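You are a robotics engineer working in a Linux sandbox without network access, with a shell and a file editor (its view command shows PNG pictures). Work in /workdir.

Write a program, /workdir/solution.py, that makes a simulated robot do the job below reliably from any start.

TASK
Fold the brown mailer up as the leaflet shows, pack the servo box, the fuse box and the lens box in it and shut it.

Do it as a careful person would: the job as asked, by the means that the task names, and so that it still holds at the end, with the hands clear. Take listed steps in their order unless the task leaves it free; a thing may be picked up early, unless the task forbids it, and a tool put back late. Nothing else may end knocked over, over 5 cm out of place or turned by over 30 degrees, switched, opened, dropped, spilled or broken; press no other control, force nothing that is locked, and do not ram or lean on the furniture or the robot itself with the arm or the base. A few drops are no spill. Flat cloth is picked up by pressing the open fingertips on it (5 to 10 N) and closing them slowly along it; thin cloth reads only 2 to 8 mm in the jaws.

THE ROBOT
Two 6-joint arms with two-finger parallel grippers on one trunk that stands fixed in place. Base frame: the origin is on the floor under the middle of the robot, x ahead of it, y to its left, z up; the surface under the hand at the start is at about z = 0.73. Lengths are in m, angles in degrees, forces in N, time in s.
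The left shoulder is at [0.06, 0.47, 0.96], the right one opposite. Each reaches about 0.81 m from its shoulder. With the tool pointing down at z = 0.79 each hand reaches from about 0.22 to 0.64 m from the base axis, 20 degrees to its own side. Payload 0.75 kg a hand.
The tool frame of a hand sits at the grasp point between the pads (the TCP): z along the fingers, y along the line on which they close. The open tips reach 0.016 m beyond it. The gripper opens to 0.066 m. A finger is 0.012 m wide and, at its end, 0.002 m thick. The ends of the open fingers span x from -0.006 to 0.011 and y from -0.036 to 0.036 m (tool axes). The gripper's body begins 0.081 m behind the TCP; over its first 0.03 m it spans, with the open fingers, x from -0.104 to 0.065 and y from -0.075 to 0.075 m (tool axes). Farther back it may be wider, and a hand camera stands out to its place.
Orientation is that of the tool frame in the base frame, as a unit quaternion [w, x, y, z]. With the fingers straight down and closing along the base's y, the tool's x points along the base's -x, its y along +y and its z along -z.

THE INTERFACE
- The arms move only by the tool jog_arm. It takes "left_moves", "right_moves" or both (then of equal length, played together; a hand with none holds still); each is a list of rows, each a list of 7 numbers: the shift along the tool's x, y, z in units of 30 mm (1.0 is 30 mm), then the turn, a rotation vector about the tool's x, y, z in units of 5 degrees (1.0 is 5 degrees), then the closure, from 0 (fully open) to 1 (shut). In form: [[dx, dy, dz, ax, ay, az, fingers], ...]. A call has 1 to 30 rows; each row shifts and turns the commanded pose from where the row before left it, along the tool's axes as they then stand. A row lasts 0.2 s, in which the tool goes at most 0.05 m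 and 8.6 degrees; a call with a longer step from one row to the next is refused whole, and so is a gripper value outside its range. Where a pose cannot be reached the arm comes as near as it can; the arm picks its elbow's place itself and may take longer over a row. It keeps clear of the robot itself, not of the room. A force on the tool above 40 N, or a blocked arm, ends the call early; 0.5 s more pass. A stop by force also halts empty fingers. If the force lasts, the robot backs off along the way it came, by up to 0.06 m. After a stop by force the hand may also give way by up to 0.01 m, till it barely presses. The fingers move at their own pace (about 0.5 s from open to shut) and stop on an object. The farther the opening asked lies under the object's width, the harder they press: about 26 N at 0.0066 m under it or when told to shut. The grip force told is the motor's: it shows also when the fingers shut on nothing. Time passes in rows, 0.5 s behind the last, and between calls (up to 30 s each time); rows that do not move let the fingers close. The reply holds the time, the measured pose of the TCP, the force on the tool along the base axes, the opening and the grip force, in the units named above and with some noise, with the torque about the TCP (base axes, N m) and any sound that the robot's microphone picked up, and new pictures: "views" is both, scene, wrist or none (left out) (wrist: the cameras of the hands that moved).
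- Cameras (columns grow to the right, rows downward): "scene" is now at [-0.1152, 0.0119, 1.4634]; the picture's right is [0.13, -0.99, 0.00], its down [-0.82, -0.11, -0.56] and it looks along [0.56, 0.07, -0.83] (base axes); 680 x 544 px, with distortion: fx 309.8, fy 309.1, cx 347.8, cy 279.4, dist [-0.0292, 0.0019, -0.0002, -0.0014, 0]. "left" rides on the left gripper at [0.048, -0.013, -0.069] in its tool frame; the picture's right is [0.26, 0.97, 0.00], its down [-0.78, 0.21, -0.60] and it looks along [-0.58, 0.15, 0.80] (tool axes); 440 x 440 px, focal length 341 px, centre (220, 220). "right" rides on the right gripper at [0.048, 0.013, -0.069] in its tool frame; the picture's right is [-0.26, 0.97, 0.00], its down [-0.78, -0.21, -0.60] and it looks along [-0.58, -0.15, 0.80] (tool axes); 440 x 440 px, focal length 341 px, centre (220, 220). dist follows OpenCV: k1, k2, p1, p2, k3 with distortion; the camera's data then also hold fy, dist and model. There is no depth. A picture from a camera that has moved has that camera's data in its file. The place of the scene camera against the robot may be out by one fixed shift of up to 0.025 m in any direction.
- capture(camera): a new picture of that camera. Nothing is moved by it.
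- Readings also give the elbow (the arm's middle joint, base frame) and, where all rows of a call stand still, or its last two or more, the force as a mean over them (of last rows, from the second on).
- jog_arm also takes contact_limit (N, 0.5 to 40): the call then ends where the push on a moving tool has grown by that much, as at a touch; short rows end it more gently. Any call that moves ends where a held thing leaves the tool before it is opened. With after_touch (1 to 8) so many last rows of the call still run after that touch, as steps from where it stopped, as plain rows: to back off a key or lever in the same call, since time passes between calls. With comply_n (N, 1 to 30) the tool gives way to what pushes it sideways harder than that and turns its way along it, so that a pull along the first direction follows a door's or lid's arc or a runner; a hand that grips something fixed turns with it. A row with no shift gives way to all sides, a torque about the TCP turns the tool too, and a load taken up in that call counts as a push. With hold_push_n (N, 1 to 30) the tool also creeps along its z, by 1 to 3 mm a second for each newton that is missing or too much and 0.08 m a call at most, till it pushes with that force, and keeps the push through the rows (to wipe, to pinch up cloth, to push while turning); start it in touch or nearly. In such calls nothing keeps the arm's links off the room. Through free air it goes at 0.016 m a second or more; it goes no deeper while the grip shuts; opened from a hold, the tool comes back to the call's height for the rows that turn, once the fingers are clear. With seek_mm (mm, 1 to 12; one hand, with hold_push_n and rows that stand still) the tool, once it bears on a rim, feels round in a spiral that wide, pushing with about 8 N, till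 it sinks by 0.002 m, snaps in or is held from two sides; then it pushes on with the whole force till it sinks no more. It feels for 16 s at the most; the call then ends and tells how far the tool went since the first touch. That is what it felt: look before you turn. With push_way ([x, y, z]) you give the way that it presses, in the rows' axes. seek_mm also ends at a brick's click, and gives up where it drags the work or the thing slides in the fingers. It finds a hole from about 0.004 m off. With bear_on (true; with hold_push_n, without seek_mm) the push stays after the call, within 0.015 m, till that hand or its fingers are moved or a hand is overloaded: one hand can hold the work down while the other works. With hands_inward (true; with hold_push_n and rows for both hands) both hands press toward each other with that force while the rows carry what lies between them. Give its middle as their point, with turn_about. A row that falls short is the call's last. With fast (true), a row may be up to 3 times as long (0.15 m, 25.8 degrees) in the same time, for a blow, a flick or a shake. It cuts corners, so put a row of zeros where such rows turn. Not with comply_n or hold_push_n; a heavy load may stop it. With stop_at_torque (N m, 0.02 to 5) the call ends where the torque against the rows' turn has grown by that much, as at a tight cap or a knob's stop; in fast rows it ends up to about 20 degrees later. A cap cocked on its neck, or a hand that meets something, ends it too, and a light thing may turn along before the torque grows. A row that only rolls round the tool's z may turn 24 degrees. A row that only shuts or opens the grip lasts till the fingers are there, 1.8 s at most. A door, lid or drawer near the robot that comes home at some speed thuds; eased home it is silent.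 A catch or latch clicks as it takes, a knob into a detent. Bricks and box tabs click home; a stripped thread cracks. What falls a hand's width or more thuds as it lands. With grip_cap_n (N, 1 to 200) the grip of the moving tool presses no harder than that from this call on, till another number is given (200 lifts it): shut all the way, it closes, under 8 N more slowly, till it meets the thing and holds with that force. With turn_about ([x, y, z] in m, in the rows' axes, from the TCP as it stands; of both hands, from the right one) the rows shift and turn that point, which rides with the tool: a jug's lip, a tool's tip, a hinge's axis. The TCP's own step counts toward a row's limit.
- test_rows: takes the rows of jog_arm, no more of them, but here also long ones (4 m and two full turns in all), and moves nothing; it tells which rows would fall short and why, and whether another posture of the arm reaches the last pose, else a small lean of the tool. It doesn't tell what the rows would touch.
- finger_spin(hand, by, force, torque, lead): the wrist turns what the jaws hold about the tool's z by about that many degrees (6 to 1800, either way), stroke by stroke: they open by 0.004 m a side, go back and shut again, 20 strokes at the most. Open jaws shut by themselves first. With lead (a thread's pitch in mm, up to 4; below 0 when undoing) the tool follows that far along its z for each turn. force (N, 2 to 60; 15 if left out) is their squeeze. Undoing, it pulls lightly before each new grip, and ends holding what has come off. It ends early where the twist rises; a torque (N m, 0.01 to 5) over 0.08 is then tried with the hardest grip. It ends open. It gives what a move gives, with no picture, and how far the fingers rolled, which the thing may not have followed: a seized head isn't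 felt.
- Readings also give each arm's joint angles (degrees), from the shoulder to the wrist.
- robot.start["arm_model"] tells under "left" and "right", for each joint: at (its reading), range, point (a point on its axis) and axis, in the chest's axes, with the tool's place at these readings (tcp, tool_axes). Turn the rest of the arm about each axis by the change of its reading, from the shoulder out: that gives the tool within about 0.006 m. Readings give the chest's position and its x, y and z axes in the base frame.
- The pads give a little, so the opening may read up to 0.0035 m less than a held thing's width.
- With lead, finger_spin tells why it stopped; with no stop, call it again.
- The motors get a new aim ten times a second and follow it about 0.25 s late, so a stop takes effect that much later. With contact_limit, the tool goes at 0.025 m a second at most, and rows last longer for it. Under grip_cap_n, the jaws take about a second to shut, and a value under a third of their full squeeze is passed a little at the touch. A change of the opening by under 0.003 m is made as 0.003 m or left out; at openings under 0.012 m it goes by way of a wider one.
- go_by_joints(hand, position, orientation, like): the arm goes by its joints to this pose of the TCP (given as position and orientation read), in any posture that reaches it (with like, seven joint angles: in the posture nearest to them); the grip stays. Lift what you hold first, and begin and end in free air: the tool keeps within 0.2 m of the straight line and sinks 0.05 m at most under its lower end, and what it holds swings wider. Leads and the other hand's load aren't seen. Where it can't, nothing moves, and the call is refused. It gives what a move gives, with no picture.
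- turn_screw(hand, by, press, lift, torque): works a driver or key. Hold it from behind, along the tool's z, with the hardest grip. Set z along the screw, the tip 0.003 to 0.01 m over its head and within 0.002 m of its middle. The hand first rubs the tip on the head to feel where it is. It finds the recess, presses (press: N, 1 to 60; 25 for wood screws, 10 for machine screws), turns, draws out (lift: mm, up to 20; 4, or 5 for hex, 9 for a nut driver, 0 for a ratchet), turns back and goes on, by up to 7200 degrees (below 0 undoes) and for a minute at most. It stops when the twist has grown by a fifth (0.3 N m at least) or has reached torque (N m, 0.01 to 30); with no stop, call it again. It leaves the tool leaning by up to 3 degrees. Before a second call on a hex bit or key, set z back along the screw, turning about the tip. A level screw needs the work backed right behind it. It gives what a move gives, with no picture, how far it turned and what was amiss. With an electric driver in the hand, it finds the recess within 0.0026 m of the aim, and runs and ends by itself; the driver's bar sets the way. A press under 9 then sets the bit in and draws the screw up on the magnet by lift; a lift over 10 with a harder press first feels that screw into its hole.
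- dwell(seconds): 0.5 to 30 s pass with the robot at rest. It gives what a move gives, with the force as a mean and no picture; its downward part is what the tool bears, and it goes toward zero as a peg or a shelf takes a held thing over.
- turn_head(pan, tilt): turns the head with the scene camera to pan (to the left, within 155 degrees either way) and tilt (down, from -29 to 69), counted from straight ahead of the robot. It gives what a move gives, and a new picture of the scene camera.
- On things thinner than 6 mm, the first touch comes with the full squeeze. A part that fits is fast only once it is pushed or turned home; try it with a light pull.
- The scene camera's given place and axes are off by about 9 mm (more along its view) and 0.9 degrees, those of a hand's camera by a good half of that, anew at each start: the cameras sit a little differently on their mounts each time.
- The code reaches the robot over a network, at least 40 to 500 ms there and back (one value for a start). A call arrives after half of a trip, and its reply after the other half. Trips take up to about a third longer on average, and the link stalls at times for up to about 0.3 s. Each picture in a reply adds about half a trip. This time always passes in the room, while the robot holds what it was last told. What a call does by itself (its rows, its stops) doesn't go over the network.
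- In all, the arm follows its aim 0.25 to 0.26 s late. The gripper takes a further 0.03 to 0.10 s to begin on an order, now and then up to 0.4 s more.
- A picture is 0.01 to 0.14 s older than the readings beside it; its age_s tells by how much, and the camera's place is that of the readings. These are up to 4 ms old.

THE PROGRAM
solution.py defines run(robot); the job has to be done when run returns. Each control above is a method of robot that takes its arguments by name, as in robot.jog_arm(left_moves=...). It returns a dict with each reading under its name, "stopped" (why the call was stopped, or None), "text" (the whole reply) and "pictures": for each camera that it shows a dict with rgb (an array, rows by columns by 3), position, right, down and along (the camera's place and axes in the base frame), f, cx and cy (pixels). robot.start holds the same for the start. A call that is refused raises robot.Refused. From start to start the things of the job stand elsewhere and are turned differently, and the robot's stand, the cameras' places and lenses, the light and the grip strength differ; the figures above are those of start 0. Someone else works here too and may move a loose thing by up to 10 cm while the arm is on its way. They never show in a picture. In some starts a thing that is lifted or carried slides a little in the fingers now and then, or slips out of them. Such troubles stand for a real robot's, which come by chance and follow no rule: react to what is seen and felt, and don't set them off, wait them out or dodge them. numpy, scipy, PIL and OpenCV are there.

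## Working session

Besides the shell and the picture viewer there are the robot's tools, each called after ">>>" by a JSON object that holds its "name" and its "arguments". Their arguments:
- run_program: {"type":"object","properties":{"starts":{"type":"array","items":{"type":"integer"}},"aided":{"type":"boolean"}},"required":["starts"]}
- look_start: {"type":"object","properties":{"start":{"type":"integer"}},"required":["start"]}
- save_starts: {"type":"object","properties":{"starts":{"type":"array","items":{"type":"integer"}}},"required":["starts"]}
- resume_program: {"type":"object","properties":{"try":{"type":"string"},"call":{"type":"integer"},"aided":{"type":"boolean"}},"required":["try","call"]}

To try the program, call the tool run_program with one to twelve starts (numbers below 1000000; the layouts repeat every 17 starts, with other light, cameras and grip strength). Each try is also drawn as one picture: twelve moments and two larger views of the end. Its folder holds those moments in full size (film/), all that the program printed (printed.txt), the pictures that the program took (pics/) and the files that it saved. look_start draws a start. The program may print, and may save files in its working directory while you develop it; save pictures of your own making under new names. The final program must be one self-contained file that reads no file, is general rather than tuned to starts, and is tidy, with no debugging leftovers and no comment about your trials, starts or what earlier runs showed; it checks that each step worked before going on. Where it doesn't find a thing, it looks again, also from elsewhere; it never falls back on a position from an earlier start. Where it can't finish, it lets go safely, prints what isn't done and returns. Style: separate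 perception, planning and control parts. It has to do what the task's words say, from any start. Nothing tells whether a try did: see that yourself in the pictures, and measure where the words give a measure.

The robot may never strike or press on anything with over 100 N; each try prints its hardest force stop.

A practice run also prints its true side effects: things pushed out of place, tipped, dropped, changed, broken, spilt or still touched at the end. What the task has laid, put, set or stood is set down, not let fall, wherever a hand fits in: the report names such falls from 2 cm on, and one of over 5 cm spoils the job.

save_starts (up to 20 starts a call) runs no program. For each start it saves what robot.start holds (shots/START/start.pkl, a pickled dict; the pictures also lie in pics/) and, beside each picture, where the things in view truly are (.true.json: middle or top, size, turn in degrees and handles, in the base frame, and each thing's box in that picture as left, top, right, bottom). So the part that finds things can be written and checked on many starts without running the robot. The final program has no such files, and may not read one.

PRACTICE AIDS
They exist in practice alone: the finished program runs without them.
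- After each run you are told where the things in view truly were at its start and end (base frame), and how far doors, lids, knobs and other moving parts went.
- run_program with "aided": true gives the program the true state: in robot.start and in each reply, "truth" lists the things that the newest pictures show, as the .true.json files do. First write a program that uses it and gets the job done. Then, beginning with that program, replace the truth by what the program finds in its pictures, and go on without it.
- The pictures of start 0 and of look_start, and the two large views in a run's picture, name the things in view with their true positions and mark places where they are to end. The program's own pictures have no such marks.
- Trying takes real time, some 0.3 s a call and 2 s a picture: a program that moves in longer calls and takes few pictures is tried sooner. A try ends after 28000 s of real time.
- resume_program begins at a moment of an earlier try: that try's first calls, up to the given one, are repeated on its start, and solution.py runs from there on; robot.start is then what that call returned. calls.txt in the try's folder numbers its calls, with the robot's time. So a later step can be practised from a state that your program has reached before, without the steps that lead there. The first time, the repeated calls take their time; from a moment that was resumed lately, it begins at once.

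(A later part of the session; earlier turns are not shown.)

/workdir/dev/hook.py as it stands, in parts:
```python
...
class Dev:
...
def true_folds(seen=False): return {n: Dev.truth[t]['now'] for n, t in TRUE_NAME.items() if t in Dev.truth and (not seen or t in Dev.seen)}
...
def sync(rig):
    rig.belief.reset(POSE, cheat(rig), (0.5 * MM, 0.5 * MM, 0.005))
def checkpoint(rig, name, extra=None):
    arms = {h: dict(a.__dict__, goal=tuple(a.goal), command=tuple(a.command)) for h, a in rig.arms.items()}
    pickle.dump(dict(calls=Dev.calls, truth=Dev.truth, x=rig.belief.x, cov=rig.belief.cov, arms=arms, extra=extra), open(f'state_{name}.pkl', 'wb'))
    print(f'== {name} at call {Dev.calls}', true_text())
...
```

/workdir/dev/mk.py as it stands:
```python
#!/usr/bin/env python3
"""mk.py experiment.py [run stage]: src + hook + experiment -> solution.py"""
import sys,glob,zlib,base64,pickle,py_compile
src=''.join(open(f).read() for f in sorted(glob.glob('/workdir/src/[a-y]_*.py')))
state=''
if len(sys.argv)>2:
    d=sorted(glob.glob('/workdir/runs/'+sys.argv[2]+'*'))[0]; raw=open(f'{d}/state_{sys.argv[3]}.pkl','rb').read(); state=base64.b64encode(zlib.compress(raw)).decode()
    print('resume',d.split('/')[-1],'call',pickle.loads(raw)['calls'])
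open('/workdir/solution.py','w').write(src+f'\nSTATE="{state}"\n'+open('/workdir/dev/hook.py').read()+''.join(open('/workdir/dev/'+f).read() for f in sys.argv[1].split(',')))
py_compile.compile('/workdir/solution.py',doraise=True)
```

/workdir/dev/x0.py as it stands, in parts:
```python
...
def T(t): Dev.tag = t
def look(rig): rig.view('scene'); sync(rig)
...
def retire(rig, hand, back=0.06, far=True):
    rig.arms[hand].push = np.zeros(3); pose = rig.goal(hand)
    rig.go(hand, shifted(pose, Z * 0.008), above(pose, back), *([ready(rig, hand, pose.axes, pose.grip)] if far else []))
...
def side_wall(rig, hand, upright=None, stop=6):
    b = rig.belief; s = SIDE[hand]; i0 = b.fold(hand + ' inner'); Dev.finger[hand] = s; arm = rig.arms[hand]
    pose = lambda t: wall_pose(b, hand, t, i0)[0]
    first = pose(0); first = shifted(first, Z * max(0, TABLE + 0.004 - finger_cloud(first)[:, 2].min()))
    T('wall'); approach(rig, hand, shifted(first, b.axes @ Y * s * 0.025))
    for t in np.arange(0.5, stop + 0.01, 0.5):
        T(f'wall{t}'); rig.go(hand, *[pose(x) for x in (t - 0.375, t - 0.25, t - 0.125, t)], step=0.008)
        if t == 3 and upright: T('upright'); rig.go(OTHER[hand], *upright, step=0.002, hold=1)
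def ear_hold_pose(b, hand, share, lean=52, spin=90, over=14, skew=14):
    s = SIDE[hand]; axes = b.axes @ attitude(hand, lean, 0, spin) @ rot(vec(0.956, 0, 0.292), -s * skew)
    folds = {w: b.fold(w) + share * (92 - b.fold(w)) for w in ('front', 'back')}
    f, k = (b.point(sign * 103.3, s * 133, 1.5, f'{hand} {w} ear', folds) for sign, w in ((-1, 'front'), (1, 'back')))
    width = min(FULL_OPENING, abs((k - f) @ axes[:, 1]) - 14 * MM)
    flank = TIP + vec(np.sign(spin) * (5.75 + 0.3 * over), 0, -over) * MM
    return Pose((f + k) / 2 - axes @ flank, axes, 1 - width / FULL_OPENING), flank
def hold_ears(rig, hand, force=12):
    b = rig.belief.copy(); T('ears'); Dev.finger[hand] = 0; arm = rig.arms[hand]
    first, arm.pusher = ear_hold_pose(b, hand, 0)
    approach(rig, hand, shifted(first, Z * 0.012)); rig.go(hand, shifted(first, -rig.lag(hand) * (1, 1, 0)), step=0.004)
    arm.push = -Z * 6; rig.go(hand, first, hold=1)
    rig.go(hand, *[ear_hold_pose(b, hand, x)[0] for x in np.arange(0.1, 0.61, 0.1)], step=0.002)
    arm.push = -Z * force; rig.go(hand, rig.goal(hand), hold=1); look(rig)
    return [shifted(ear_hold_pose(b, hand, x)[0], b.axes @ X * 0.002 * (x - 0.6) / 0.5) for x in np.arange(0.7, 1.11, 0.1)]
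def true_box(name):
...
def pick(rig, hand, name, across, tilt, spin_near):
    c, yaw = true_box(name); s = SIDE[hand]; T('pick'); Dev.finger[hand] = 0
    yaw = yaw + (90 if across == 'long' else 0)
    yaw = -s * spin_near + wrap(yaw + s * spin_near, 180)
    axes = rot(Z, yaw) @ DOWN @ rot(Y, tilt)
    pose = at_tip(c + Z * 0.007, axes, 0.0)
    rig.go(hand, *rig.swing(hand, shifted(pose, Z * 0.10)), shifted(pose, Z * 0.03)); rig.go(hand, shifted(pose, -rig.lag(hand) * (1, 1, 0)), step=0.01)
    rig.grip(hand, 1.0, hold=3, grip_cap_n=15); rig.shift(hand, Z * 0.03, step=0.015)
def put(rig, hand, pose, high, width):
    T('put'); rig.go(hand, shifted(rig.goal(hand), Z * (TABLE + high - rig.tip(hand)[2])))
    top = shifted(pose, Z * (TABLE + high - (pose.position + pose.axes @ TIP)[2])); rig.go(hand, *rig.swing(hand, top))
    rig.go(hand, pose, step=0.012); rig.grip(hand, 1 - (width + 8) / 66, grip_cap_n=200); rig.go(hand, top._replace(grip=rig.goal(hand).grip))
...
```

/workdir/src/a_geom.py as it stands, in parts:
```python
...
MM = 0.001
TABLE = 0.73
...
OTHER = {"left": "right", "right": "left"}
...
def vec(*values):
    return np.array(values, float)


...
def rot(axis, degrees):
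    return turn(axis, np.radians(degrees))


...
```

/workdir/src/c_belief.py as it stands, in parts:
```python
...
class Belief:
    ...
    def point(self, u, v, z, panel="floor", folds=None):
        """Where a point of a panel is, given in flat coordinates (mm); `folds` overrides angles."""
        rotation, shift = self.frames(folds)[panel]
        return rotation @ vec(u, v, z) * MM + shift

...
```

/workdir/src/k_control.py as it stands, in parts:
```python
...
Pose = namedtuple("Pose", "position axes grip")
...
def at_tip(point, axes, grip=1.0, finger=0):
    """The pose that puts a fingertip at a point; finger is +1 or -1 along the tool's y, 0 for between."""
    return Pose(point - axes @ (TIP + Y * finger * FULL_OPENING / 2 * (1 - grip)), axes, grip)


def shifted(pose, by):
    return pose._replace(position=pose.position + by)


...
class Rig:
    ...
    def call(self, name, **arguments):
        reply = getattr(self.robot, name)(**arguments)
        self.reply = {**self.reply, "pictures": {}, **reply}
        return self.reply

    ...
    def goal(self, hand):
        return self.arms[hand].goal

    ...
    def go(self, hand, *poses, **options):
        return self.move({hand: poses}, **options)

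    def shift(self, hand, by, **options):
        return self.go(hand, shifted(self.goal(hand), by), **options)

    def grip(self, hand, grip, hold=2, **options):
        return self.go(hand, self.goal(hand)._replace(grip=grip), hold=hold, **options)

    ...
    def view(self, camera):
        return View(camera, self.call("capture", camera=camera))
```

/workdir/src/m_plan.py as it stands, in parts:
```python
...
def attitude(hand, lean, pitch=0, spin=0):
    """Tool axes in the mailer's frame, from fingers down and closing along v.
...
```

```bash
cd /workdir; bash dev/L 
```

```text
/workdir/runs/045_start4
== A at call 50 M288,12,-1 
#51 nip l:-2,152,12 e-2,-1,0 F2,-2,2 w66.0/0 M288,12,-1 
#52 land l:1,153,4 e-1,-0,0 F-5,4,6 w66.0/0 M288,12,-1 
#53 land l:-0,154,3 e-2,0,0 F1,-4,11 w65.6/0 M288,12,-1 
#54 land l:-0,154,3 e-2,0,0 F0,-3,17 w65.4/0 M288,12,-1 
#55 shut l:-0,156,3 e-2,0,0 F0,-5,18 w61.6/4 M288,13,-1 
#56 again l:1,154,4 e-1,0,0 F-0,-2,-0 w65.6/0 M288,12,-1 
#57 again l:1,152,12 e1,0,1 F1,-0,-5 w65.6/0 M288,12,-1 
#58 land l:0,150,7 e1,-2,3 F-1,2,9 w65.8/1 M288,12,-1 
#59 land l:-2,152,3 e-1,1,0 F2,-2,11 w65.6/0 M288,12,-1 
#60 land l:-2,152,3 e-1,1,0 F2,-1,16 w65.6/0 M288,12,-1 
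#61 shut l:-2,153,3 e-1,0,0 F3,-3,17 w63.6/4 M288,13,-1 
#62 roll4 l:-2,153,3 e-1,1,0 F-2,4,17 w63.2/6 M288,13,-1 lt=4 li=4
#63 roll21 l:-1,153,4 e-1,1,-0 F-3,7,19 w62.6/5 M288,13,-1 lt=12 li=13
#64 roll42 l:-1,152,5 e-1,0,-1 F-4,11,24 w60.2/4 M288,13,-1 lt=8 li=41
#65 roll20 l:-1,154,4 e-1,3,0 F1,-1,7 w60.8/5 M288,13,-1 lt=2 li=24
#66 open l:-0,153,4 e-0,1,0 F3,-6,0 w66.0/0 M288,11,-1 lt=1 li=17
#67 open l:-11,206,164 e0,1,1 F3,-6,-1 w66.0/0 M288,12,-1 lt=1 li=17
#68 open M288,12,-1 lt=1 li=17 scene
#69 nip r:0,-153,12 e0,-0,1 F1,0,2 w65.6/0 M288,12,-1 lt=1 li=17
#70 land r:1,-152,4 e1,1,1 F-0,-2,3 w65.6/0 M288,12,-1 lt=1 li=17
#71 land r:-0,-153,2 e0,-1,-1 F2,2,6 w66.0/1 M288,12,-1 lt=1 li=17
#72 land r:-1,-153,2 e-0,-1,-1 F4,6,11 w66.0/1 M288,11,-1 lt=1 li=17
#73 shut r:-1,-155,2 e-0,-0,-1 F3,4,14 w61.4/6 M287,10,-1 lt=1 li=17
#74 again r:-1,-153,3 e-0,-1,-0 F2,2,-4 w66.0/0 M287,11,-1 lt=1 li=17
#75 again r:-0,-152,11 e-0,-1,-0 F-2,-3,1 w66.0/0 M287,11,-1 lt=1 li=17
#76 land r:1,-150,3 e0,-1,0 F-2,-4,3 w66.0/0 M287,11,-1 lt=1 li=17
#77 land r:0,-150,2 e-0,-0,-1 F2,-0,6 w66.0/0 M287,11,-1 lt=1 li=17
#78 land r:-0,-150,2 e-0,-1,-1 F4,4,14 w66.0/0 M287,11,-1 lt=1 li=17
#79 shut r:-0,-151,2 e-0,-1,-1 F4,4,16 w65.0/7 M287,11,-1 lt=1 li=17
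#80 roll4 r:-0,-151,2 e0,-0,-1 F-1,-4,16 w64.8/6 M287,11,-1 lt=1 li=17 rt=4 ri=4
#81 roll21 r:0,-151,3 e0,-0,-1 F-2,-6,18 w64.0/6 M287,11,-1 lt=1 li=17 rt=13 ri=13
#82 roll42 r:0,-151,4 e0,0,-2 F-4,-8,21 w61.4/6 M287,11,-1 lt=1 li=17 rt=9 ri=42
#83 roll20 r:0,-154,3 e0,-3,-1 F2,3,6 w61.2/4 M287,11,-1 lt=1 li=17 rt=2 ri=24
#84 open r:0,-152,4 e1,-2,-1 F4,7,-1 w66.0/0 M287,12,-1 lt=1 li=17 rt=1 ri=18
#85 open r:-11,-205,163 e1,-1,1 F3,6,-2 w66.0/0 M287,12,-1 lt=1 li=17 rt=1 ri=18
#86 open M287,12,-1 lt=1 li=17 rt=1 ri=18 scene
== I at call 86 M287,12,-1 lt=1 li=17 rt=1 ri=18
```

```bash
cd /workdir; cat > dev/x3.py <<'EOF'
def main(rig, extra):
    Dev.finger['right'] = -1; h = 'right'; b = rig.belief; sync(rig)
    def pose(lean, z=30): return at_tip(b.point(10, -89.7, z), rot(b.axes @ X, lean) @ b.axes @ attitude(h, 0, -24, 180), 1.0)
    for k in range(3):
        T('light'); rig.go(h, pose(0), hold=3, grip_cap_n=4); rig.go(h, pose(6), hold=8)
        T('hard'); rig.go(h, pose(6), hold=4, grip_cap_n=200)
        T('roll'); rig.go(h, pose(0), step_angle=1.5); rig.go(h, pose(-7), step_angle=1.5, hold=5)
    checkpoint(rig, 'S3')
    T('open'); rig.go(h, pose(0)); rig.grip('right', 0.6); rig.call('dwell', seconds=3)
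EOF
python3 dev/mk.py x0.py,x3.py 043 S2
```

```text
resume 043_start4 call 221
```

>>> {"name": "resume_program", "arguments": {"try": "043_start4", "call": 221, "aided": true}}

```text
start 4: the program ran to its end; ended at 542 s after 18 calls; force stops 0; side effects: mailer right inner is still touched; mailer left front ear is still touched; mailer left back ear is still touched; picture: runs/046_start4/film.png
truly, at the start (base frame, m): brown mailer middle [0.306, 0.06, 0.731], turned -89.0 degrees; servo box middle [0.438, -0.231, 0.739], turned -18.0 degrees; brown mailer inside top [0.31, 0.06, 0.733], turned -89.0 degrees; fuse box middle [0.296, 0.344, 0.739], turned -11.0 degrees; lens box middle [0.403, 0.298, 0.739], turned 87.0 degrees; brown mailer right outer wall middle [0.307, -0.063, 0.731], turned to -0.0 degrees (shut 90.0, open 0.0); brown mailer right wall top middle [0.307, -0.096, 0.731], turned to 0.0 degrees (shut 90.0, open 0.0); brown mailer right back ear middle [0.392, -0.054, 0.731], turned to 0.0 degrees (shut 90.0, open 0.0); brown mailer right inner wall middle [0.308, -0.129, 0.731], turned to 0.0 degrees (shut 90.0, open 0.0); brown mailer left back ear middle [0.39, 0.175, 0.731], turned to 0.0 degrees (shut 90.0, open 0.0); brown mailer right front ear middle [0.222, -0.056, 0.731], turned to -0.0 degrees (shut 90.0, open 0.0); brown mailer left inner wall middle [0.304, 0.248, 0.731], turned to 0.0 degrees (shut 90.0, open 0.0); brown mailer left wall top middle [0.305, 0.215, 0.731], turned to 0.0 degrees (shut 90.0, open 0.0); brown mailer right lid wing middle [0.478, -0.043, 0.731], turned to 0.0 degrees (shut 90.0, open 0.0); brown mailer back wall middle [0.392, 0.06, 0.731], turned to -0.0 degrees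 (shut 90.0, open 0.0); brown mailer left outer wall middle [0.305, 0.183, 0.731], turned to -0.0 degrees (shut 90.0, open 0.0)
truly, at the end (base frame, m): brown mailer middle [0.395, 0.01, 0.731], turned -81.0 degrees; brown mailer inside top [0.399, 0.01, 0.733], turned -81.0 degrees; fuse box middle [0.296, 0.344, 0.739], turned -11.0 degrees; lens box middle [0.403, 0.298, 0.739], turned 87.0 degrees; brown mailer right inner wall middle [0.407, -0.071, 0.767], turned to 113.3 degrees (shut 90.0, open 0.0); brown mailer right outer wall middle [0.409, -0.083, 0.761], turned to 89.5 degrees (shut 90.0, open 0.0); brown mailer right wall top middle [0.409, -0.08, 0.793], turned to 52.7 degrees (shut 90.0, open 0.0); brown mailer right front ear middle [0.376, -0.084, 0.761], turned to 89.9 degrees (shut 90.0, open 0.0); brown mailer left back ear middle [0.413, 0.099, 0.759], turned to 100.5 degrees (shut 90.0, open 0.0); brown mailer left front ear middle [0.349, 0.093, 0.761], turned to 92.9 degrees (shut 90.0, open 0.0); brown mailer left outer wall middle [0.377, 0.131, 0.732], turned to 0.9 degrees (shut 90.0, open 0.0); brown mailer left lid wing middle [0.434, 0.12, 0.846], turned to 0.1 degrees (shut 90.0, open 0.0); brown mailer right lid wing middle [0.466, -0.084, 0.846], turned to -2.1 degrees (shut 90.0, open 0.0); brown mailer left wall top middle [0.372, 0.164, 0.732], turned to -0.2 degrees (shut 90.0, open 0.0); brown mailer back wall middle [0.45, 0.018, 0.761], turned to 91.5 degrees (shut 90.0, open 0.0); brown mailer front wall middle [0.338, 0.001, 0.761], turned to 86.9 degrees (shut 90.0, open 0.0)
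truly, parts that move: brown mailer right outer wall turns from 90 (shut) to 0 (open) degrees: -0 at the start, -0 to 90.5 on the way, 89.5 at the end; brown mailer right wall top turns from 90 (shut) to 0 (open) degrees: 0 at the start, 0 to 62 on the way, 52.7 at the end; brown mailer right back ear turns from 90 (shut) to 0 (open) degrees: 0 at the start, 0 to 0 on the way, 0 at the end; brown mailer right inner wall turns from 90 (shut) to 0 (open) degrees: 0 at the start, 0 to 122 on the way, 113.3 at the end; brown mailer left back ear turns from 90 (shut) to 0 (open) degrees: 0 at the start, 0 to 102.3 on the way, 100.5 at the end; brown mailer right front ear turns from 90 (shut) to 0 (open) degrees: -0 at the start, -0 to 90 on the way, 89.9 at the end; brown mailer left inner wall turns from 90 (shut) to 0 (open) degrees: 0 at the start, 0 to 0 on the way, 0 at the end; brown mailer left wall top turns from 90 (shut) to 0 (open) degrees: 0 at the start, -0.2 to 0 on the way, -0.2 at the end
```

```bash
cd /workdir; bash dev/L 177 | sed -E 's/ (lfe|lbe|li|rfe|rbe)=[0-9]+//g'
```

```text
/workdir/runs/046_start4
#222 light r:10,-84,30 e-0,1,1 F-8,-9,7 w9.4/5 M394,10,8 f=86 b=92 rw=-2 ro=90 rt=58 ri=120
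#223 light r:11,-83,30 e1,2,-0 F5,8,-5 w10.4/4 M394,11,9 f=87 b=92 rw=-2 ro=90 rt=57 ri=120
#224 hard r:11,-84,30 e0,2,-0 F5,9,-4 w8.8/33 M394,10,9 f=87 b=92 rw=-2 ro=90 rt=58 ri=121
#225 roll r:10,-85,30 e-0,1,-0 F-4,-7,4 w8.0/34 M394,10,8 f=87 b=92 rw=-2 ro=90 rt=60 ri=120
#226 roll r:12,-85,30 e2,1,0 F-3,-8,4 w8.8/34 M395,10,9 f=87 b=92 rw=-2 ro=90 rt=61 ri=119
#227 light r:12,-85,29 e2,1,-1 F6,8,-5 w8.8/3 M395,10,9 f=87 b=92 rw=-2 ro=90 rt=61 ri=119
#228 light r:11,-84,30 e1,1,-1 F4,7,-6 w9.6/6 M395,10,9 f=87 b=92 rw=-2 ro=90 rt=60 ri=119
#229 hard r:10,-84,30 e0,1,-1 F2,5,-6 w8.8/33 M394,10,8 f=87 b=92 rw=-2 ro=90 rt=61 ri=119
#230 roll r:10,-85,29 e0,0,-1 F-5,-6,2 w8.0/33 M394,10,8 f=87 b=92 rw=-2 ro=90 rt=61 ri=118
#231 roll r:12,-85,30 e2,1,0 F-4,-8,3 w8.8/33 M395,10,9 f=87 b=92 rw=-2 ro=90 rt=62 ri=118
#232 light r:11,-85,29 e1,1,-1 F5,9,-5 w8.8/3 M395,10,9 f=87 b=92 rw=-2 ro=90 rt=61 ri=119
#233 light r:11,-84,30 e0,1,-1 F4,7,-6 w9.6/6 M395,10,8 f=87 b=92 rw=-2 ro=90 rt=61 ri=119
#234 hard r:10,-84,30 e-0,1,-1 F2,5,-7 w8.8/33 M394,10,8 f=87 b=92 rw=-2 ro=90 rt=61 ri=119
#235 roll r:10,-86,29 e-0,0,-1 F-6,-8,4 w8.0/33 M394,10,8 f=87 b=92 rw=-2 ro=90 rt=61 ri=118
#236 roll r:12,-85,30 e2,0,1 F-4,-8,5 w8.8/33 M396,10,9,t1 f=87 b=92 rw=-2 ro=90 rt=62 ri=118
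== S3 at call 236 M396,10,9,t1 f=87 b=92 rw=-2 ro=90 rt=62 ri=118
#237 open r:11,-86,29 e1,0,-1 F7,9,-5 w8.0/33 M395,10,9 f=87 b=92 rw=-2 ro=90 rt=59 ri=120
#238 open r:11,-77,29 e1,-1,-1 F2,4,-4 w26.0/0 M395,10,9 f=87 b=92 rw=-2 ro=90 rt=53 ri=113
#239 open M395,10,9 f=87 b=92 rw=-2 ro=90 rt=53 ri=113
```

```bash
cd /workdir; cat > dev/x3.py <<'EOF'
def main(rig, extra):
    Dev.finger['right'] = -1; h = 'right'; b = rig.belief; sync(rig)
    def pose(lean, z=30): return at_tip(b.point(10, -89.7, z), rot(b.axes @ X, lean) @ b.axes @ attitude(h, 0, -24, 180), 1.0)
    T('light'); rig.go(h, pose(0), hold=3, grip_cap_n=4)
    T('relax'); retire(rig, 'left')
    for k in range(2):
        T('light'); rig.go(h, pose(0), hold=3, grip_cap_n=4); rig.go(h, pose(6), hold=8)
        T('hard'); rig.go(h, pose(6), hold=4, grip_cap_n=200)
        T('roll'); rig.go(h, pose(0), step_angle=1.5); rig.go(h, pose(-7), step_angle=1.5, hold=5)
    checkpoint(rig, 'S3')
    T('open'); rig.go(h, pose(0)); rig.grip('right', 0.6); rig.call('dwell', seconds=3); look(rig)
EOF
python3 dev/mk.py x0.py,x3.py 043 S2
```

```text
resume 043_start4 call 221
```

>>> {"name": "resume_program", "arguments": {"try": "043_start4", "call": 221, "aided": true}}

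```text
start 4: the program ran to its end; ended at 536 s after 16 calls; force stops 0; side effects: mailer right side is still touched; mailer right inner is still touched; picture: runs/047_start4/film.png
truly, at the start (base frame, m): brown mailer middle [0.306, 0.06, 0.731], turned -89.0 degrees; servo box middle [0.438, -0.231, 0.739], turned -18.0 degrees; brown mailer inside top [0.31, 0.06, 0.733], turned -89.0 degrees; fuse box middle [0.296, 0.344, 0.739], turned -11.0 degrees; lens box middle [0.403, 0.298, 0.739], turned 87.0 degrees; brown mailer right outer wall middle [0.307, -0.063, 0.731], turned to -0.0 degrees (shut 90.0, open 0.0); brown mailer right wall top middle [0.307, -0.096, 0.731], turned to 0.0 degrees (shut 90.0, open 0.0); brown mailer right back ear middle [0.392, -0.054, 0.731], turned to 0.0 degrees (shut 90.0, open 0.0); brown mailer right inner wall middle [0.308, -0.129, 0.731], turned to 0.0 degrees (shut 90.0, open 0.0); brown mailer left back ear middle [0.39, 0.175, 0.731], turned to 0.0 degrees (shut 90.0, open 0.0); brown mailer right front ear middle [0.222, -0.056, 0.731], turned to -0.0 degrees (shut 90.0, open 0.0); brown mailer left inner wall middle [0.304, 0.248, 0.731], turned to 0.0 degrees (shut 90.0, open 0.0); brown mailer left wall top middle [0.305, 0.215, 0.731], turned to 0.0 degrees (shut 90.0, open 0.0); brown mailer right lid wing middle [0.478, -0.043, 0.731], turned to 0.0 degrees (shut 90.0, open 0.0); brown mailer back wall middle [0.392, 0.06, 0.731], turned to -0.0 degrees (shut 90.0, open 0.0); brown mailer left outer wall middle [0.305, 0.183, 0.731], turned to -0.0 degrees (shut 90.0, open 0.0)
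truly, at the end (base frame, m): brown mailer middle [0.394, 0.003, 0.732], turned -81.0 degrees; brown mailer inside top [0.398, 0.003, 0.733], turned -81.0 degrees; fuse box middle [0.296, 0.344, 0.739], turned -11.0 degrees; lens box middle [0.403, 0.298, 0.739], turned 87.0 degrees; brown mailer right inner wall middle [0.406, -0.073, 0.77], turned to 108.0 degrees (shut 90.0, open 0.0); brown mailer right outer wall middle [0.409, -0.09, 0.761], turned to 88.3 degrees (shut 90.0, open 0.0); brown mailer right wall top middle [0.409, -0.089, 0.793], turned to 46.6 degrees (shut 90.0, open 0.0); brown mailer right front ear middle [0.374, -0.092, 0.762], turned to 89.2 degrees (shut 90.0, open 0.0); brown mailer front wall middle [0.336, -0.006, 0.761], turned to 83.8 degrees (shut 90.0, open 0.0); brown mailer right lid wing middle [0.48, -0.089, 0.846], turned to -1.1 degrees (shut 90.0, open 0.0); brown mailer back wall middle [0.453, 0.012, 0.761], turned to 83.8 degrees (shut 90.0, open 0.0); brown mailer lid middle [0.464, 0.014, 0.845], turned to -1.2 degrees (shut 90.0, open 0.0); brown mailer left lid wing middle [0.448, 0.116, 0.845], turned to 0.1 degrees (shut 90.0, open 0.0); brown mailer left front ear middle [0.346, 0.085, 0.762], turned to 93.0 degrees (shut 90.0, open 0.0); brown mailer left back ear middle [0.415, 0.097, 0.762], turned to 88.9 degrees (shut 90.0, open 0.0); brown mailer left inner wall middle [0.366, 0.186, 0.743], turned to 23.4 degrees (shut 90.0, open 0.0)
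truly, parts that move: brown mailer right outer wall turns from 90 (shut) to 0 (open) degrees: -0 at the start, -0 to 90.5 on the way, 88.3 at the end; brown mailer right wall top turns from 90 (shut) to 0 (open) degrees: 0 at the start, 0 to 63 on the way, 46.6 at the end; brown mailer right back ear turns from 90 (shut) to 0 (open) degrees: 0 at the start, 0 to 0 on the way, 0 at the end; brown mailer right inner wall turns from 90 (shut) to 0 (open) degrees: 0 at the start, 0 to 122 on the way, 108 at the end; brown mailer left back ear turns from 90 (shut) to 0 (open) degrees: 0 at the start, 0 to 102.2 on the way, 88.9 at the end; brown mailer right front ear turns from 90 (shut) to 0 (open) degrees: -0 at the start, -0 to 90 on the way, 89.2 at the end; brown mailer left inner wall turns from 90 (shut) to 0 (open) degrees: 0 at the start, 0 to 23.4 on the way, 23.4 at the end; brown mailer left wall top turns from 90 (shut) to 0 (open) degrees: 0 at the start, -0.2 to 0 on the way, -0.2 at the end
```

```bash
cd /workdir; bash dev/L 177 | sed -E 's/ (lfe|lbe|li|rfe|rbe)=[0-9]+//g'
```

```text
/workdir/runs/047_start4
#222 light r:10,-84,30 e-0,1,1 F-8,-9,7 w9.4/5 M394,10,8 f=86 b=92 rw=-2 ro=90 rt=58 ri=120
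   near l:lw=3
#223 relax l:-8,217,179 e-2,-1,1 F5,-3,-3 w4.0/0 M395,11,9 f=86 b=92 l=-2 rw=-2 ro=90 rt=58 ri=120
#224 light r:12,-83,30 e1,3,0 F-5,-5,5 w9.2/4 M395,12,9 f=86 b=91 l=-2 rw=-2 ro=90 rt=58 ri=120
#225 light r:12,-83,31 e2,2,0 F4,5,-4 w9.4/5 M395,12,738,9,t4 f=86 b=91 ro=90 rt=58 ri=120
#226 hard r:12,-85,31 e2,1,0 F3,5,-4 w8.0/33 M395,13,740,9,t5 f=86 b=91 ro=90 rt=60 ri=120
#227 roll r:13,-85,30 e3,1,0 F-3,-6,5 w8.0/33 M397,10,8 f=86 b=91 ro=90 rt=60 ri=120
#228 roll r:15,-84,32 e5,2,3 F-1,-4,5 w8.6/33 M398,11,733,9,t1 f=86 b=91 ro=90 rt=61 ri=119
#229 light r:10,-84,30 e-0,2,-0 F4,7,-4 w8.8/4 M394,11,8 f=86 b=91 ro=90 rt=61 ri=119
#230 light r:11,-85,30 e1,1,-0 F4,6,-4 w9.0/5 M394,11,737,9,t3 f=86 b=91 ro=90 rt=60 ri=119
#231 hard r:11,-85,30 e1,0,-0 F5,6,-4 w8.0/33 M394,12,739,8,t4 f=86 b=91 ro=90 rt=61 ri=118
#232 roll r:12,-86,30 e2,0,-0 F-4,-6,3 w8.0/33 M396,10,8 f=86 b=91 ro=90 rt=62 ri=118
#233 roll r:14,-84,32 e4,2,3 F-3,-7,6 w8.6/33 M398,11,733,9,t1 f=86 b=91 ro=90 rt=63 ri=117
== S3 at call 233 M398,11,733,9,t1 f=86 b=91 ro=90 rt=63 ri=117
#234 open r:10,-85,30 e0,1,-0 F4,7,-4 w8.0/33 M393,11,733,9,t1 f=86 b=91 ro=90 rt=59 ri=120
#235 open r:10,-76,30 e0,1,-0 F5,7,-4 w26.2/1 M394,3,9 f=84 b=84 ro=88 rt=47 ri=108
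#236 open M394,3,9 f=84 b=84 ro=88 rt=47 ri=108
#237 open M394,3,9 f=84 b=84 ro=88 rt=47 ri=108 scene
```

```bash
cd /workdir; cat > dev/x3.py <<'EOF'
def main(rig, extra):
    Dev.finger['right'] = -1; h = 'right'; b = rig.belief
    def pose(lean, z=30): return at_tip(b.point(10, -89.7, z), rot(b.axes @ X, lean) @ b.axes @ attitude(h, 0, -24, 180), 1.0)
    T('open'); rig.go(h, pose(0)); rig.grip('right', 0.78); rig.call('dwell', seconds=2); sync(rig)
    for k in range(2):
        T('light'); rig.go(h, pose(0), hold=6, grip_cap_n=4); rig.go(h, pose(3), hold=3)
        T('hard'); rig.go(h, pose(3), hold=4, grip_cap_n=14)
        T('roll'); rig.go(h, pose(-4), step_angle=1.5, hold=3)
        for f in (14, 28): T('down'); rig.arms[h].push = -Z * f; rig.go(h, pose(0, 28), hold=5)
        rig.arms[h].push = -Z * 0
    checkpoint(rig, 'S3')
    T('open'); rig.go(h, pose(0)); rig.grip('right', 0.6, grip_cap_n=200); rig.call('dwell', seconds=3); look(rig)
EOF
python3 dev/mk.py x0.py,x3.py 047 S3
```

```text
resume 047_start4 call 233
```

>>> {"name": "resume_program", "arguments": {"try": "047_start4", "call": 233, "aided": true}}

```text
start 4: the program ran to its end; ended at 568 s after 19 calls; force stops 0; side effects: mailer right side is still touched; mailer right inner is still touched; picture: runs/048_start4/film.png
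truly, at the start (base frame, m): brown mailer middle [0.306, 0.06, 0.731], turned -89.0 degrees; servo box middle [0.438, -0.231, 0.739], turned -18.0 degrees; brown mailer inside top [0.31, 0.06, 0.733], turned -89.0 degrees; fuse box middle [0.296, 0.344, 0.739], turned -11.0 degrees; lens box middle [0.403, 0.298, 0.739], turned 87.0 degrees; brown mailer right outer wall middle [0.307, -0.063, 0.731], turned to -0.0 degrees (shut 90.0, open 0.0); brown mailer right wall top middle [0.307, -0.096, 0.731], turned to 0.0 degrees (shut 90.0, open 0.0); brown mailer right back ear middle [0.392, -0.054, 0.731], turned to 0.0 degrees (shut 90.0, open 0.0); brown mailer right inner wall middle [0.308, -0.129, 0.731], turned to 0.0 degrees (shut 90.0, open 0.0); brown mailer left back ear middle [0.39, 0.175, 0.731], turned to 0.0 degrees (shut 90.0, open 0.0); brown mailer right front ear middle [0.222, -0.056, 0.731], turned to -0.0 degrees (shut 90.0, open 0.0); brown mailer left inner wall middle [0.304, 0.248, 0.731], turned to 0.0 degrees (shut 90.0, open 0.0); brown mailer left wall top middle [0.305, 0.215, 0.731], turned to 0.0 degrees (shut 90.0, open 0.0); brown mailer right lid wing middle [0.478, -0.043, 0.731], turned to 0.0 degrees (shut 90.0, open 0.0); brown mailer back wall middle [0.392, 0.06, 0.731], turned to -0.0 degrees (shut 90.0, open 0.0); brown mailer left outer wall middle [0.305, 0.183, 0.731], turned to -0.0 degrees (shut 90.0, open 0.0)
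truly, at the end (base frame, m): brown mailer middle [0.399, 0.001, 0.735], turned -80.0 degrees; brown mailer inside top [0.403, 0.002, 0.736], turned -80.0 degrees; fuse box middle [0.296, 0.344, 0.739], turned -11.0 degrees; lens box middle [0.403, 0.298, 0.739], turned 87.0 degrees; brown mailer right inner wall middle [0.413, -0.074, 0.775], turned to 108.1 degrees (shut 90.0, open 0.0); brown mailer right outer wall middle [0.416, -0.091, 0.767], turned to 88.8 degrees (shut 90.0, open 0.0); brown mailer right wall top middle [0.415, -0.088, 0.799], turned to 46.6 degrees (shut 90.0, open 0.0); brown mailer right front ear middle [0.38, -0.093, 0.769], turned to 89.3 degrees (shut 90.0, open 0.0); brown mailer front wall middle [0.339, -0.009, 0.764], turned to 81.7 degrees (shut 90.0, open 0.0); brown mailer back wall middle [0.459, 0.013, 0.764], turned to 81.7 degrees (shut 90.0, open 0.0); brown mailer right lid wing middle [0.49, -0.085, 0.851], turned to -1.0 degrees (shut 90.0, open 0.0); brown mailer lid middle [0.471, 0.017, 0.847], turned to -0.7 degrees (shut 90.0, open 0.0); brown mailer left front ear middle [0.348, 0.083, 0.764], turned to 93.0 degrees (shut 90.0, open 0.0); brown mailer left lid wing middle [0.453, 0.119, 0.845], turned to 0.1 degrees (shut 90.0, open 0.0); brown mailer left back ear middle [0.418, 0.097, 0.764], turned to 88.8 degrees (shut 90.0, open 0.0); brown mailer left inner wall middle [0.366, 0.184, 0.743], turned to 23.4 degrees (shut 90.0, open 0.0)
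truly, parts that move: brown mailer right outer wall turns from 90 (shut) to 0 (open) degrees: -0 at the start, -0 to 90.5 on the way, 88.8 at the end; brown mailer right wall top turns from 90 (shut) to 0 (open) degrees: 0 at the start, 0 to 63 on the way, 46.6 at the end; brown mailer right back ear turns from 90 (shut) to 0 (open) degrees: 0 at the start, 0 to 0 on the way, 0 at the end; brown mailer right inner wall turns from 90 (shut) to 0 (open) degrees: 0 at the start, 0 to 122 on the way, 108.1 at the end; brown mailer left back ear turns from 90 (shut) to 0 (open) degrees: 0 at the start, 0 to 102.2 on the way, 88.8 at the end; brown mailer right front ear turns from 90 (shut) to 0 (open) degrees: -0 at the start, -0 to 90 on the way, 89.3 at the end; brown mailer left inner wall turns from 90 (shut) to 0 (open) degrees: 0 at the start, 0 to 23.4 on the way, 23.4 at the end; brown mailer left wall top turns from 90 (shut) to 0 (open) degrees: 0 at the start, -0.2 to 0 on the way, -0.2 at the end
```

```bash
cd /workdir; bash dev/L 177 | sed -E 's/ (lfe|lbe|li|rfe|rbe)=[0-9]+//g'
```

```text
/workdir/runs/048_start4
#234 open r:10,-85,29 e0,1,-1 F5,7,-4 w8.0/33 M393,11,733,9,t1 f=86 b=91 ro=90 rt=59 ri=120
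#235 open r:10,-82,29 e-0,1,-1 F4,7,-4 w13.2/2 M394,8,8 f=83 b=83 ro=90 rt=51 ri=121
#236 open M394,8,8 f=83 b=83 ro=90 rt=51 ri=121
#237 light r:10,-84,30 e-0,1,-0 F3,5,-0 w8.4/14 M394,9,733,9,t1 f=83 b=83 ro=90 rt=59 ri=121
#238 light r:10,-85,30 e0,1,-1 F4,7,0 w8.4/14 M395,9,736,9,t3 f=83 b=83 ro=90 rt=59 ri=120
#239 hard r:10,-85,30 e0,0,-1 F4,6,-0 w8.4/14 M395,9,736,9,t3 f=83 b=83 ro=90 rt=60 ri=120
#240 roll r:13,-86,30 e3,0,0 F-4,-7,3 w8.6/15 M398,8,9 f=83 b=83 ro=90 rt=60 ri=119
#241 down r:13,-85,29 e3,1,1 F3,5,18 w8.4/14 M397,8,9 f=83 b=83 ro=90 rt=61 ri=119
#242 down r:10,-87,23 e-0,-2,-4 F5,6,22 w8.6/14 M398,7,734,8,t2 f=83 b=83 ro=90 rt=62 ri=118
#243 light r:12,-86,30 e3,-0,-0 F3,3,-4 w8.4/14 M400,7,738,9,t1 f=83 b=83 ro=90 rt=60 ri=119
#244 light r:10,-86,28 e-0,-0,-2 F4,7,1 w8.4/15 M396,8,740,9,t3 f=83 b=83 ro=90 rt=60 ri=119
#245 hard r:10,-86,28 e-0,-1,-2 F4,6,1 w8.4/14 M396,8,741,9,t3 f=83 b=83 ro=90 rt=60 ri=119
#246 roll r:13,-86,30 e3,-0,-0 F-3,-7,3 w8.4/15 M399,7,735,9,t2 f=83 b=83 ro=90 rt=61 ri=119
#247 down r:8,-86,23 e-2,-0,-5 F3,5,14 w8.4/15 M395,7,9 f=83 b=83 ro=90 rt=61 ri=119
#248 down r:6,-87,21 e-3,-2,-6 F5,5,21 w8.4/15 M394,6,733,8,t1 f=83 b=83 ro=90 rt=62 ri=118
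== S3 at call 248 M394,6,733,8,t1 f=83 b=83 ro=90 rt=62 ri=118
#249 open r:10,-86,28 e-0,-0,-2 F1,1,-5 w8.4/15 M396,7,738,9,t1 f=83 b=83 ro=90 rt=61 ri=119
#250 open r:12,-74,32 e2,2,2 F0,2,0 w26.6/1 M399,1,734,10,t1 f=82 b=82 ro=89 rt=47 ri=108
#251 open M399,1,735,10,t2 f=82 b=82 ro=89 rt=47 ri=108
#252 open M399,1,735,10,t2 f=82 b=82 ro=89 rt=47 ri=108 scene
```

```bash
cd /workdir; python3 - <<'EOF'
s=open('dev/x0.py').read()
s=s.replace("rig.go(OTHER[hand], *upright, step=0.002, hold=1)\n","upright()\n")
open('dev/x0.py','w').write(s)
EOF
cat > dev/x3.py <<'EOF'
def main(rig, extra):
    up = [Pose(*p) for p in extra]; b = rig.belief; h = 'right'
    def upright():
        Dev.verbose = True
        rig.go('left', *[shifted(p, b.axes @ X * 0.001 * k) for k, p in enumerate(up)], step=0.002, hold=4)
        for k in range(3):
            rig.view('scene'); f = true_folds(); d = (f['back'] - f['front']) / 2
            if abs(d) < 0.6: break
            rig.shift('left', b.axes @ X * d * MM * 1.5, hold=2)
    Dev.verbose = False; side_wall(rig, 'right', upright); checkpoint(rig, 'S1'); sync(rig)
    def pose(lean, z=30): return at_tip(b.point(10, -89.7, z), rot(b.axes @ X, lean) @ b.axes @ attitude(h, 0, -24, 180), 1.0)
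    T('pinch'); rig.go(h, pose(0)._replace(grip=0.75)); rig.go(h, pose(0), hold=10); checkpoint(rig, 'S2')
    T('light'); rig.go(h, pose(0), hold=6, grip_cap_n=4); rig.go(h, pose(5), hold=3)
    T('hard'); rig.go(h, pose(5), hold=4, grip_cap_n=14)
    T('roll'); rig.go(h, pose(-5), step_angle=1.5, hold=3)
    for f in (14, 28): T('down'); rig.arms[h].push = -Z * f; rig.go(h, pose(0, 28), hold=5)
    rig.arms[h].push = -Z * 0
    checkpoint(rig, 'S3'); rig.view('left')
EOF
python3 dev/mk.py x0.py,x3.py 043 H
```

```text
resume 043_start4 call 203
```

>>> {"name": "resume_program", "arguments": {"try": "043_start4", "call": 203, "aided": true}}

```text
start 4: the program ran to its end; ended at 519 s after 30 calls; force stops 0; side effects: mailer right side is still touched; mailer right inner is still touched; mailer left front ear is still touched; mailer left back ear is still touched; picture: runs/049_start4/film.png
truly, at the start (base frame, m): brown mailer middle [0.306, 0.06, 0.731], turned -89.0 degrees; servo box middle [0.438, -0.231, 0.739], turned -18.0 degrees; brown mailer inside top [0.31, 0.06, 0.733], turned -89.0 degrees; fuse box middle [0.296, 0.344, 0.739], turned -11.0 degrees; lens box middle [0.403, 0.298, 0.739], turned 87.0 degrees; brown mailer right outer wall middle [0.307, -0.063, 0.731], turned to -0.0 degrees (shut 90.0, open 0.0); brown mailer right wall top middle [0.307, -0.096, 0.731], turned to 0.0 degrees (shut 90.0, open 0.0); brown mailer right back ear middle [0.392, -0.054, 0.731], turned to 0.0 degrees (shut 90.0, open 0.0); brown mailer right inner wall middle [0.308, -0.129, 0.731], turned to 0.0 degrees (shut 90.0, open 0.0); brown mailer left back ear middle [0.39, 0.175, 0.731], turned to 0.0 degrees (shut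 90.0, open 0.0); brown mailer right front ear middle [0.222, -0.056, 0.731], turned to -0.0 degrees (shut 90.0, open 0.0); brown mailer left inner wall middle [0.304, 0.248, 0.731], turned to 0.0 degrees (shut 90.0, open 0.0); brown mailer left wall top middle [0.305, 0.215, 0.731], turned to 0.0 degrees (shut 90.0, open 0.0); brown mailer right lid wing middle [0.478, -0.043, 0.731], turned to 0.0 degrees (shut 90.0, open 0.0); brown mailer back wall middle [0.392, 0.06, 0.731], turned to -0.0 degrees (shut 90.0, open 0.0); brown mailer left outer wall middle [0.305, 0.183, 0.731], turned to -0.0 degrees (shut 90.0, open 0.0)
truly, at the end (base frame, m): brown mailer middle [0.408, 0.013, 0.731], turned -92.0 degrees; servo box middle [0.539, -0.201, 0.739], turned -20.0 degrees; brown mailer inside top [0.412, 0.013, 0.733], turned -92.0 degrees; fuse box middle [0.296, 0.344, 0.739], turned -11.0 degrees; lens box middle [0.403, 0.298, 0.739], turned 87.0 degrees; brown mailer right outer wall middle [0.404, -0.08, 0.761], turned to 90.4 degrees (shut 90.0, open 0.0); brown mailer right inner wall middle [0.405, -0.074, 0.765], turned to 120.8 degrees (shut 90.0, open 0.0); brown mailer right front ear middle [0.368, -0.075, 0.763], turned to 90.0 degrees (shut 90.0, open 0.0); brown mailer right wall top middle [0.404, -0.076, 0.792], turned to 58.7 degrees (shut 90.0, open 0.0); brown mailer left back ear middle [0.443, 0.094, 0.759], turned to 108.0 degrees (shut 90.0, open 0.0); brown mailer left front ear middle [0.375, 0.104, 0.763], turned to 91.5 degrees (shut 90.0, open 0.0); brown mailer left outer wall middle [0.413, 0.136, 0.732], turned to 0.4 degrees (shut 90.0, open 0.0); brown mailer left lid wing middle [0.467, 0.115, 0.846], turned to 0.1 degrees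 (shut 90.0, open 0.0); brown mailer back wall middle [0.464, 0.011, 0.761], turned to 91.5 degrees (shut 90.0, open 0.0); brown mailer front wall middle [0.347, 0.016, 0.76], turned to 80.9 degrees (shut 90.0, open 0.0); brown mailer left wall top middle [0.414, 0.169, 0.732], turned to -0.2 degrees (shut 90.0, open 0.0)
truly, parts that move: brown mailer right outer wall turns from 90 (shut) to 0 (open) degrees: -0 at the start, -0.2 to 93.3 on the way, 90.4 at the end; brown mailer right wall top turns from 90 (shut) to 0 (open) degrees: 0 at the start, -3.6 to 58.7 on the way, 58.7 at the end; brown mailer right back ear turns from 90 (shut) to 0 (open) degrees: 0 at the start, 0 to 104.9 on the way, 89.9 at the end; brown mailer right inner wall turns from 90 (shut) to 0 (open) degrees: 0 at the start, 0 to 125.8 on the way, 120.8 at the end; brown mailer left back ear turns from 90 (shut) to 0 (open) degrees: 0 at the start, 0 to 115.7 on the way, 108 at the end; brown mailer right front ear turns from 90 (shut) to 0 (open) degrees: -0 at the start, -0 to 102.9 on the way, 90 at the end; brown mailer left inner wall turns from 90 (shut) to 0 (open) degrees: 0 at the start, 0 to 23.3 on the way, 23.3 at the end; brown mailer left wall top turns from 90 (shut) to 0 (open) degrees: 0 at the start, -0.2 to 0 on the way, -0.2 at the end
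```

```bash
cd /workdir; bash dev/L 177 | sed -E 's/ (lfe|lbe|li|rfe|rbe)=[0-9]+//g'
```

```text
/workdir/runs/049_start4
#212 upright l:7,64,46 e-3,-6,2 F-3,0,18 w4.6/0 M391,11,7 b=92 rw=-4 ro=90 rt=17 ri=60
#213 upright M391,11,7 b=92 rw=-4 ro=90 rt=17 ri=60 scene
#214 upright l:11,62,46 e-11,-9,2 F-11,4,20 w3.8/0 M392,11,6 b=92 rw=-4 ro=90 rt=17 ri=60
#215 upright M392,11,6 b=92 rw=-4 ro=90 rt=17 ri=60 scene
   near l:lw=6
#216 upright l:21,60,46 e-12,-11,3 F-11,3,20 w3.8/0 M398,13,3 b=92 rw=-4 ro=90 rt=16 ri=60
#217 upright M398,13,3 b=92 rw=-4 ro=90 rt=16 ri=60 scene
   near l:lw=5
#218 upright l:32,58,46 e-13,-13,2 F-10,1,20 w4.0/0 M404,15,0 b=92 rw=-4 ro=90 rt=15 ri=60
#219 wall3.5 r:11,-53,75 e2,3,4 F-2,-5,4 w55.4/1 M404,16,0 b=92 rw=-4 ro=90 rt=15 ri=66
#220 wall4.0 r:11,-51,68 e2,3,3 F-3,-4,5 w58.4/0 M404,16,0 b=92 rw=-4 ro=90 rt=15 ri=78
#221 wall4.5 r:11,-54,56 e2,3,2 F-4,-5,6 w52.4/0 M404,16,-1 b=92 rw=-3 ro=90 rt=16 ri=100
#222 wall5.0 r:10,-57,46 e1,4,3 F-2,-6,4 w46.6/0 M404,16,-1 b=92 rw=-3 ro=90 rt=16 ri=117
#223 wall5.5 r:9,-60,40 e0,7,3 F0,2,5 w36.6/1 M405,16,-1 b=92 rw=-3 ro=90 rt=16 ri=126
#224 wall6.0 r:9,-61,40 e-1,12,8 F-0,3,7 w28.4/1 M405,16,-1 b=92 rw=-3 ro=90 rt=18 ri=126
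== S1 at call 224 M405,16,-1 b=92 rw=-3 ro=90 rt=18 ri=126
#225 pinch r:10,-73,39 e-0,7,9 F-7,-8,13 w19.8/19 M406,16,0 b=92 rw=-3 ro=90 rt=28 ri=125
#226 pinch r:11,-76,39 e1,6,9 F-6,-7,13 w16.4/21 M407,16,0 b=92 rw=-3 ro=90 rt=34 ri=125
== S2 at call 226 M407,16,0 b=92 rw=-3 ro=90 rt=34 ri=125
#227 light r:11,-74,38 e1,6,8 F-4,-5,10 w17.8/4 M407,16,0 b=92 rw=-3 ro=90 rt=35 ri=124
#228 light r:12,-75,37 e2,6,6 F5,8,-1 w17.8/4 M407,16,0 b=92 rw=-3 ro=90 rt=35 ri=124
#229 hard r:12,-77,37 e2,5,6 F5,6,-0 w15.0/11 M408,16,0 b=92 rw=-3 ro=90 rt=40 ri=124
#230 roll r:12,-81,34 e2,3,5 F-5,-8,7 w12.0/12 M408,16,0 b=92 rw=-3 ro=90 rt=50 ri=123
#231 down r:12,-83,34 e2,2,5 F6,7,9 w9.4/12 M408,16,0 b=92 rw=-2 ro=90 rt=54 ri=123
#232 down r:2,-87,13 e-8,-1,-15 F6,11,15 w8.6/12 M408,13,-2 f=81 b=92 ro=90 rt=58 ri=121
== S3 at call 232 M408,13,-2 f=81 b=92 ro=90 rt=58 ri=121
#233 down M408,13,-2 f=81 b=92 ro=90 rt=59 ri=121 left
```

```bash
cd /workdir; python3 - <<'EOF'
s=open('dev/x0.py').read()
s=s.replace("lean=52, spin=90, over=14, skew=14","lean=55, spin=90, over=10, skew=0")
s=s.replace("    return [shifted(ear_hold_pose(b, hand, x)[0], b.axes @ X * 0.002 * (x - 0.6) / 0.5) for x in np.arange(0.7, 1.11, 0.1)]","    return [ear_hold_pose(b, hand, x)[0] for x in np.arange(0.7, 1.01, 0.1)]")
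open('dev/x0.py','w').write(s)
EOF
cat > dev/x3.py <<'EOF'
def main(rig, extra):
    up = hold_ears(rig, 'left'); retire(rig, 'right'); Dev.verbose = False
    look(rig); pick(rig, 'right', 'servo', 'short', 0, 0); put(rig, 'right', at_tip(vec(0.54, -0.2, TABLE + 0.006), rig.goal('right').axes), 0.04, 36)
    rig.shift('right', Z * 0.1); look(rig); b = rig.belief; h = 'right'
    def upright():
        Dev.verbose = True; checkpoint(rig, 'H', [tuple(p) for p in up])
        rig.go('left', *up, step=0.002, hold=4); rig.view('scene')
    side_wall(rig, 'right', upright); checkpoint(rig, 'S1'); sync(rig)
    def pose(lean, z=30): return at_tip(b.point(10, -89.7, z), rot(b.axes @ X, lean) @ b.axes @ attitude(h, 0, -24, 180), 1.0)
    T('pinch'); rig.go(h, pose(0)._replace(grip=0.75)); rig.go(h, pose(0), hold=10); checkpoint(rig, 'S2')
    T('light'); rig.go(h, pose(0), hold=6, grip_cap_n=4); rig.go(h, pose(5), hold=3)
    T('hard'); rig.go(h, pose(5), hold=4, grip_cap_n=14)
    T('roll'); rig.go(h, pose(-5), step_angle=1.5, hold=3)
    for f in (14, 28): T('down'); rig.arms[h].push = -Z * f; rig.go(h, pose(0, 28), hold=5)
    rig.arms[h].push = -Z * 0
    checkpoint(rig, 'S3'); rig.view('left')
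EOF
python3 dev/mk.py x0.py,x3.py 041 E2
```

```text
resume 041_start4 call 184
```

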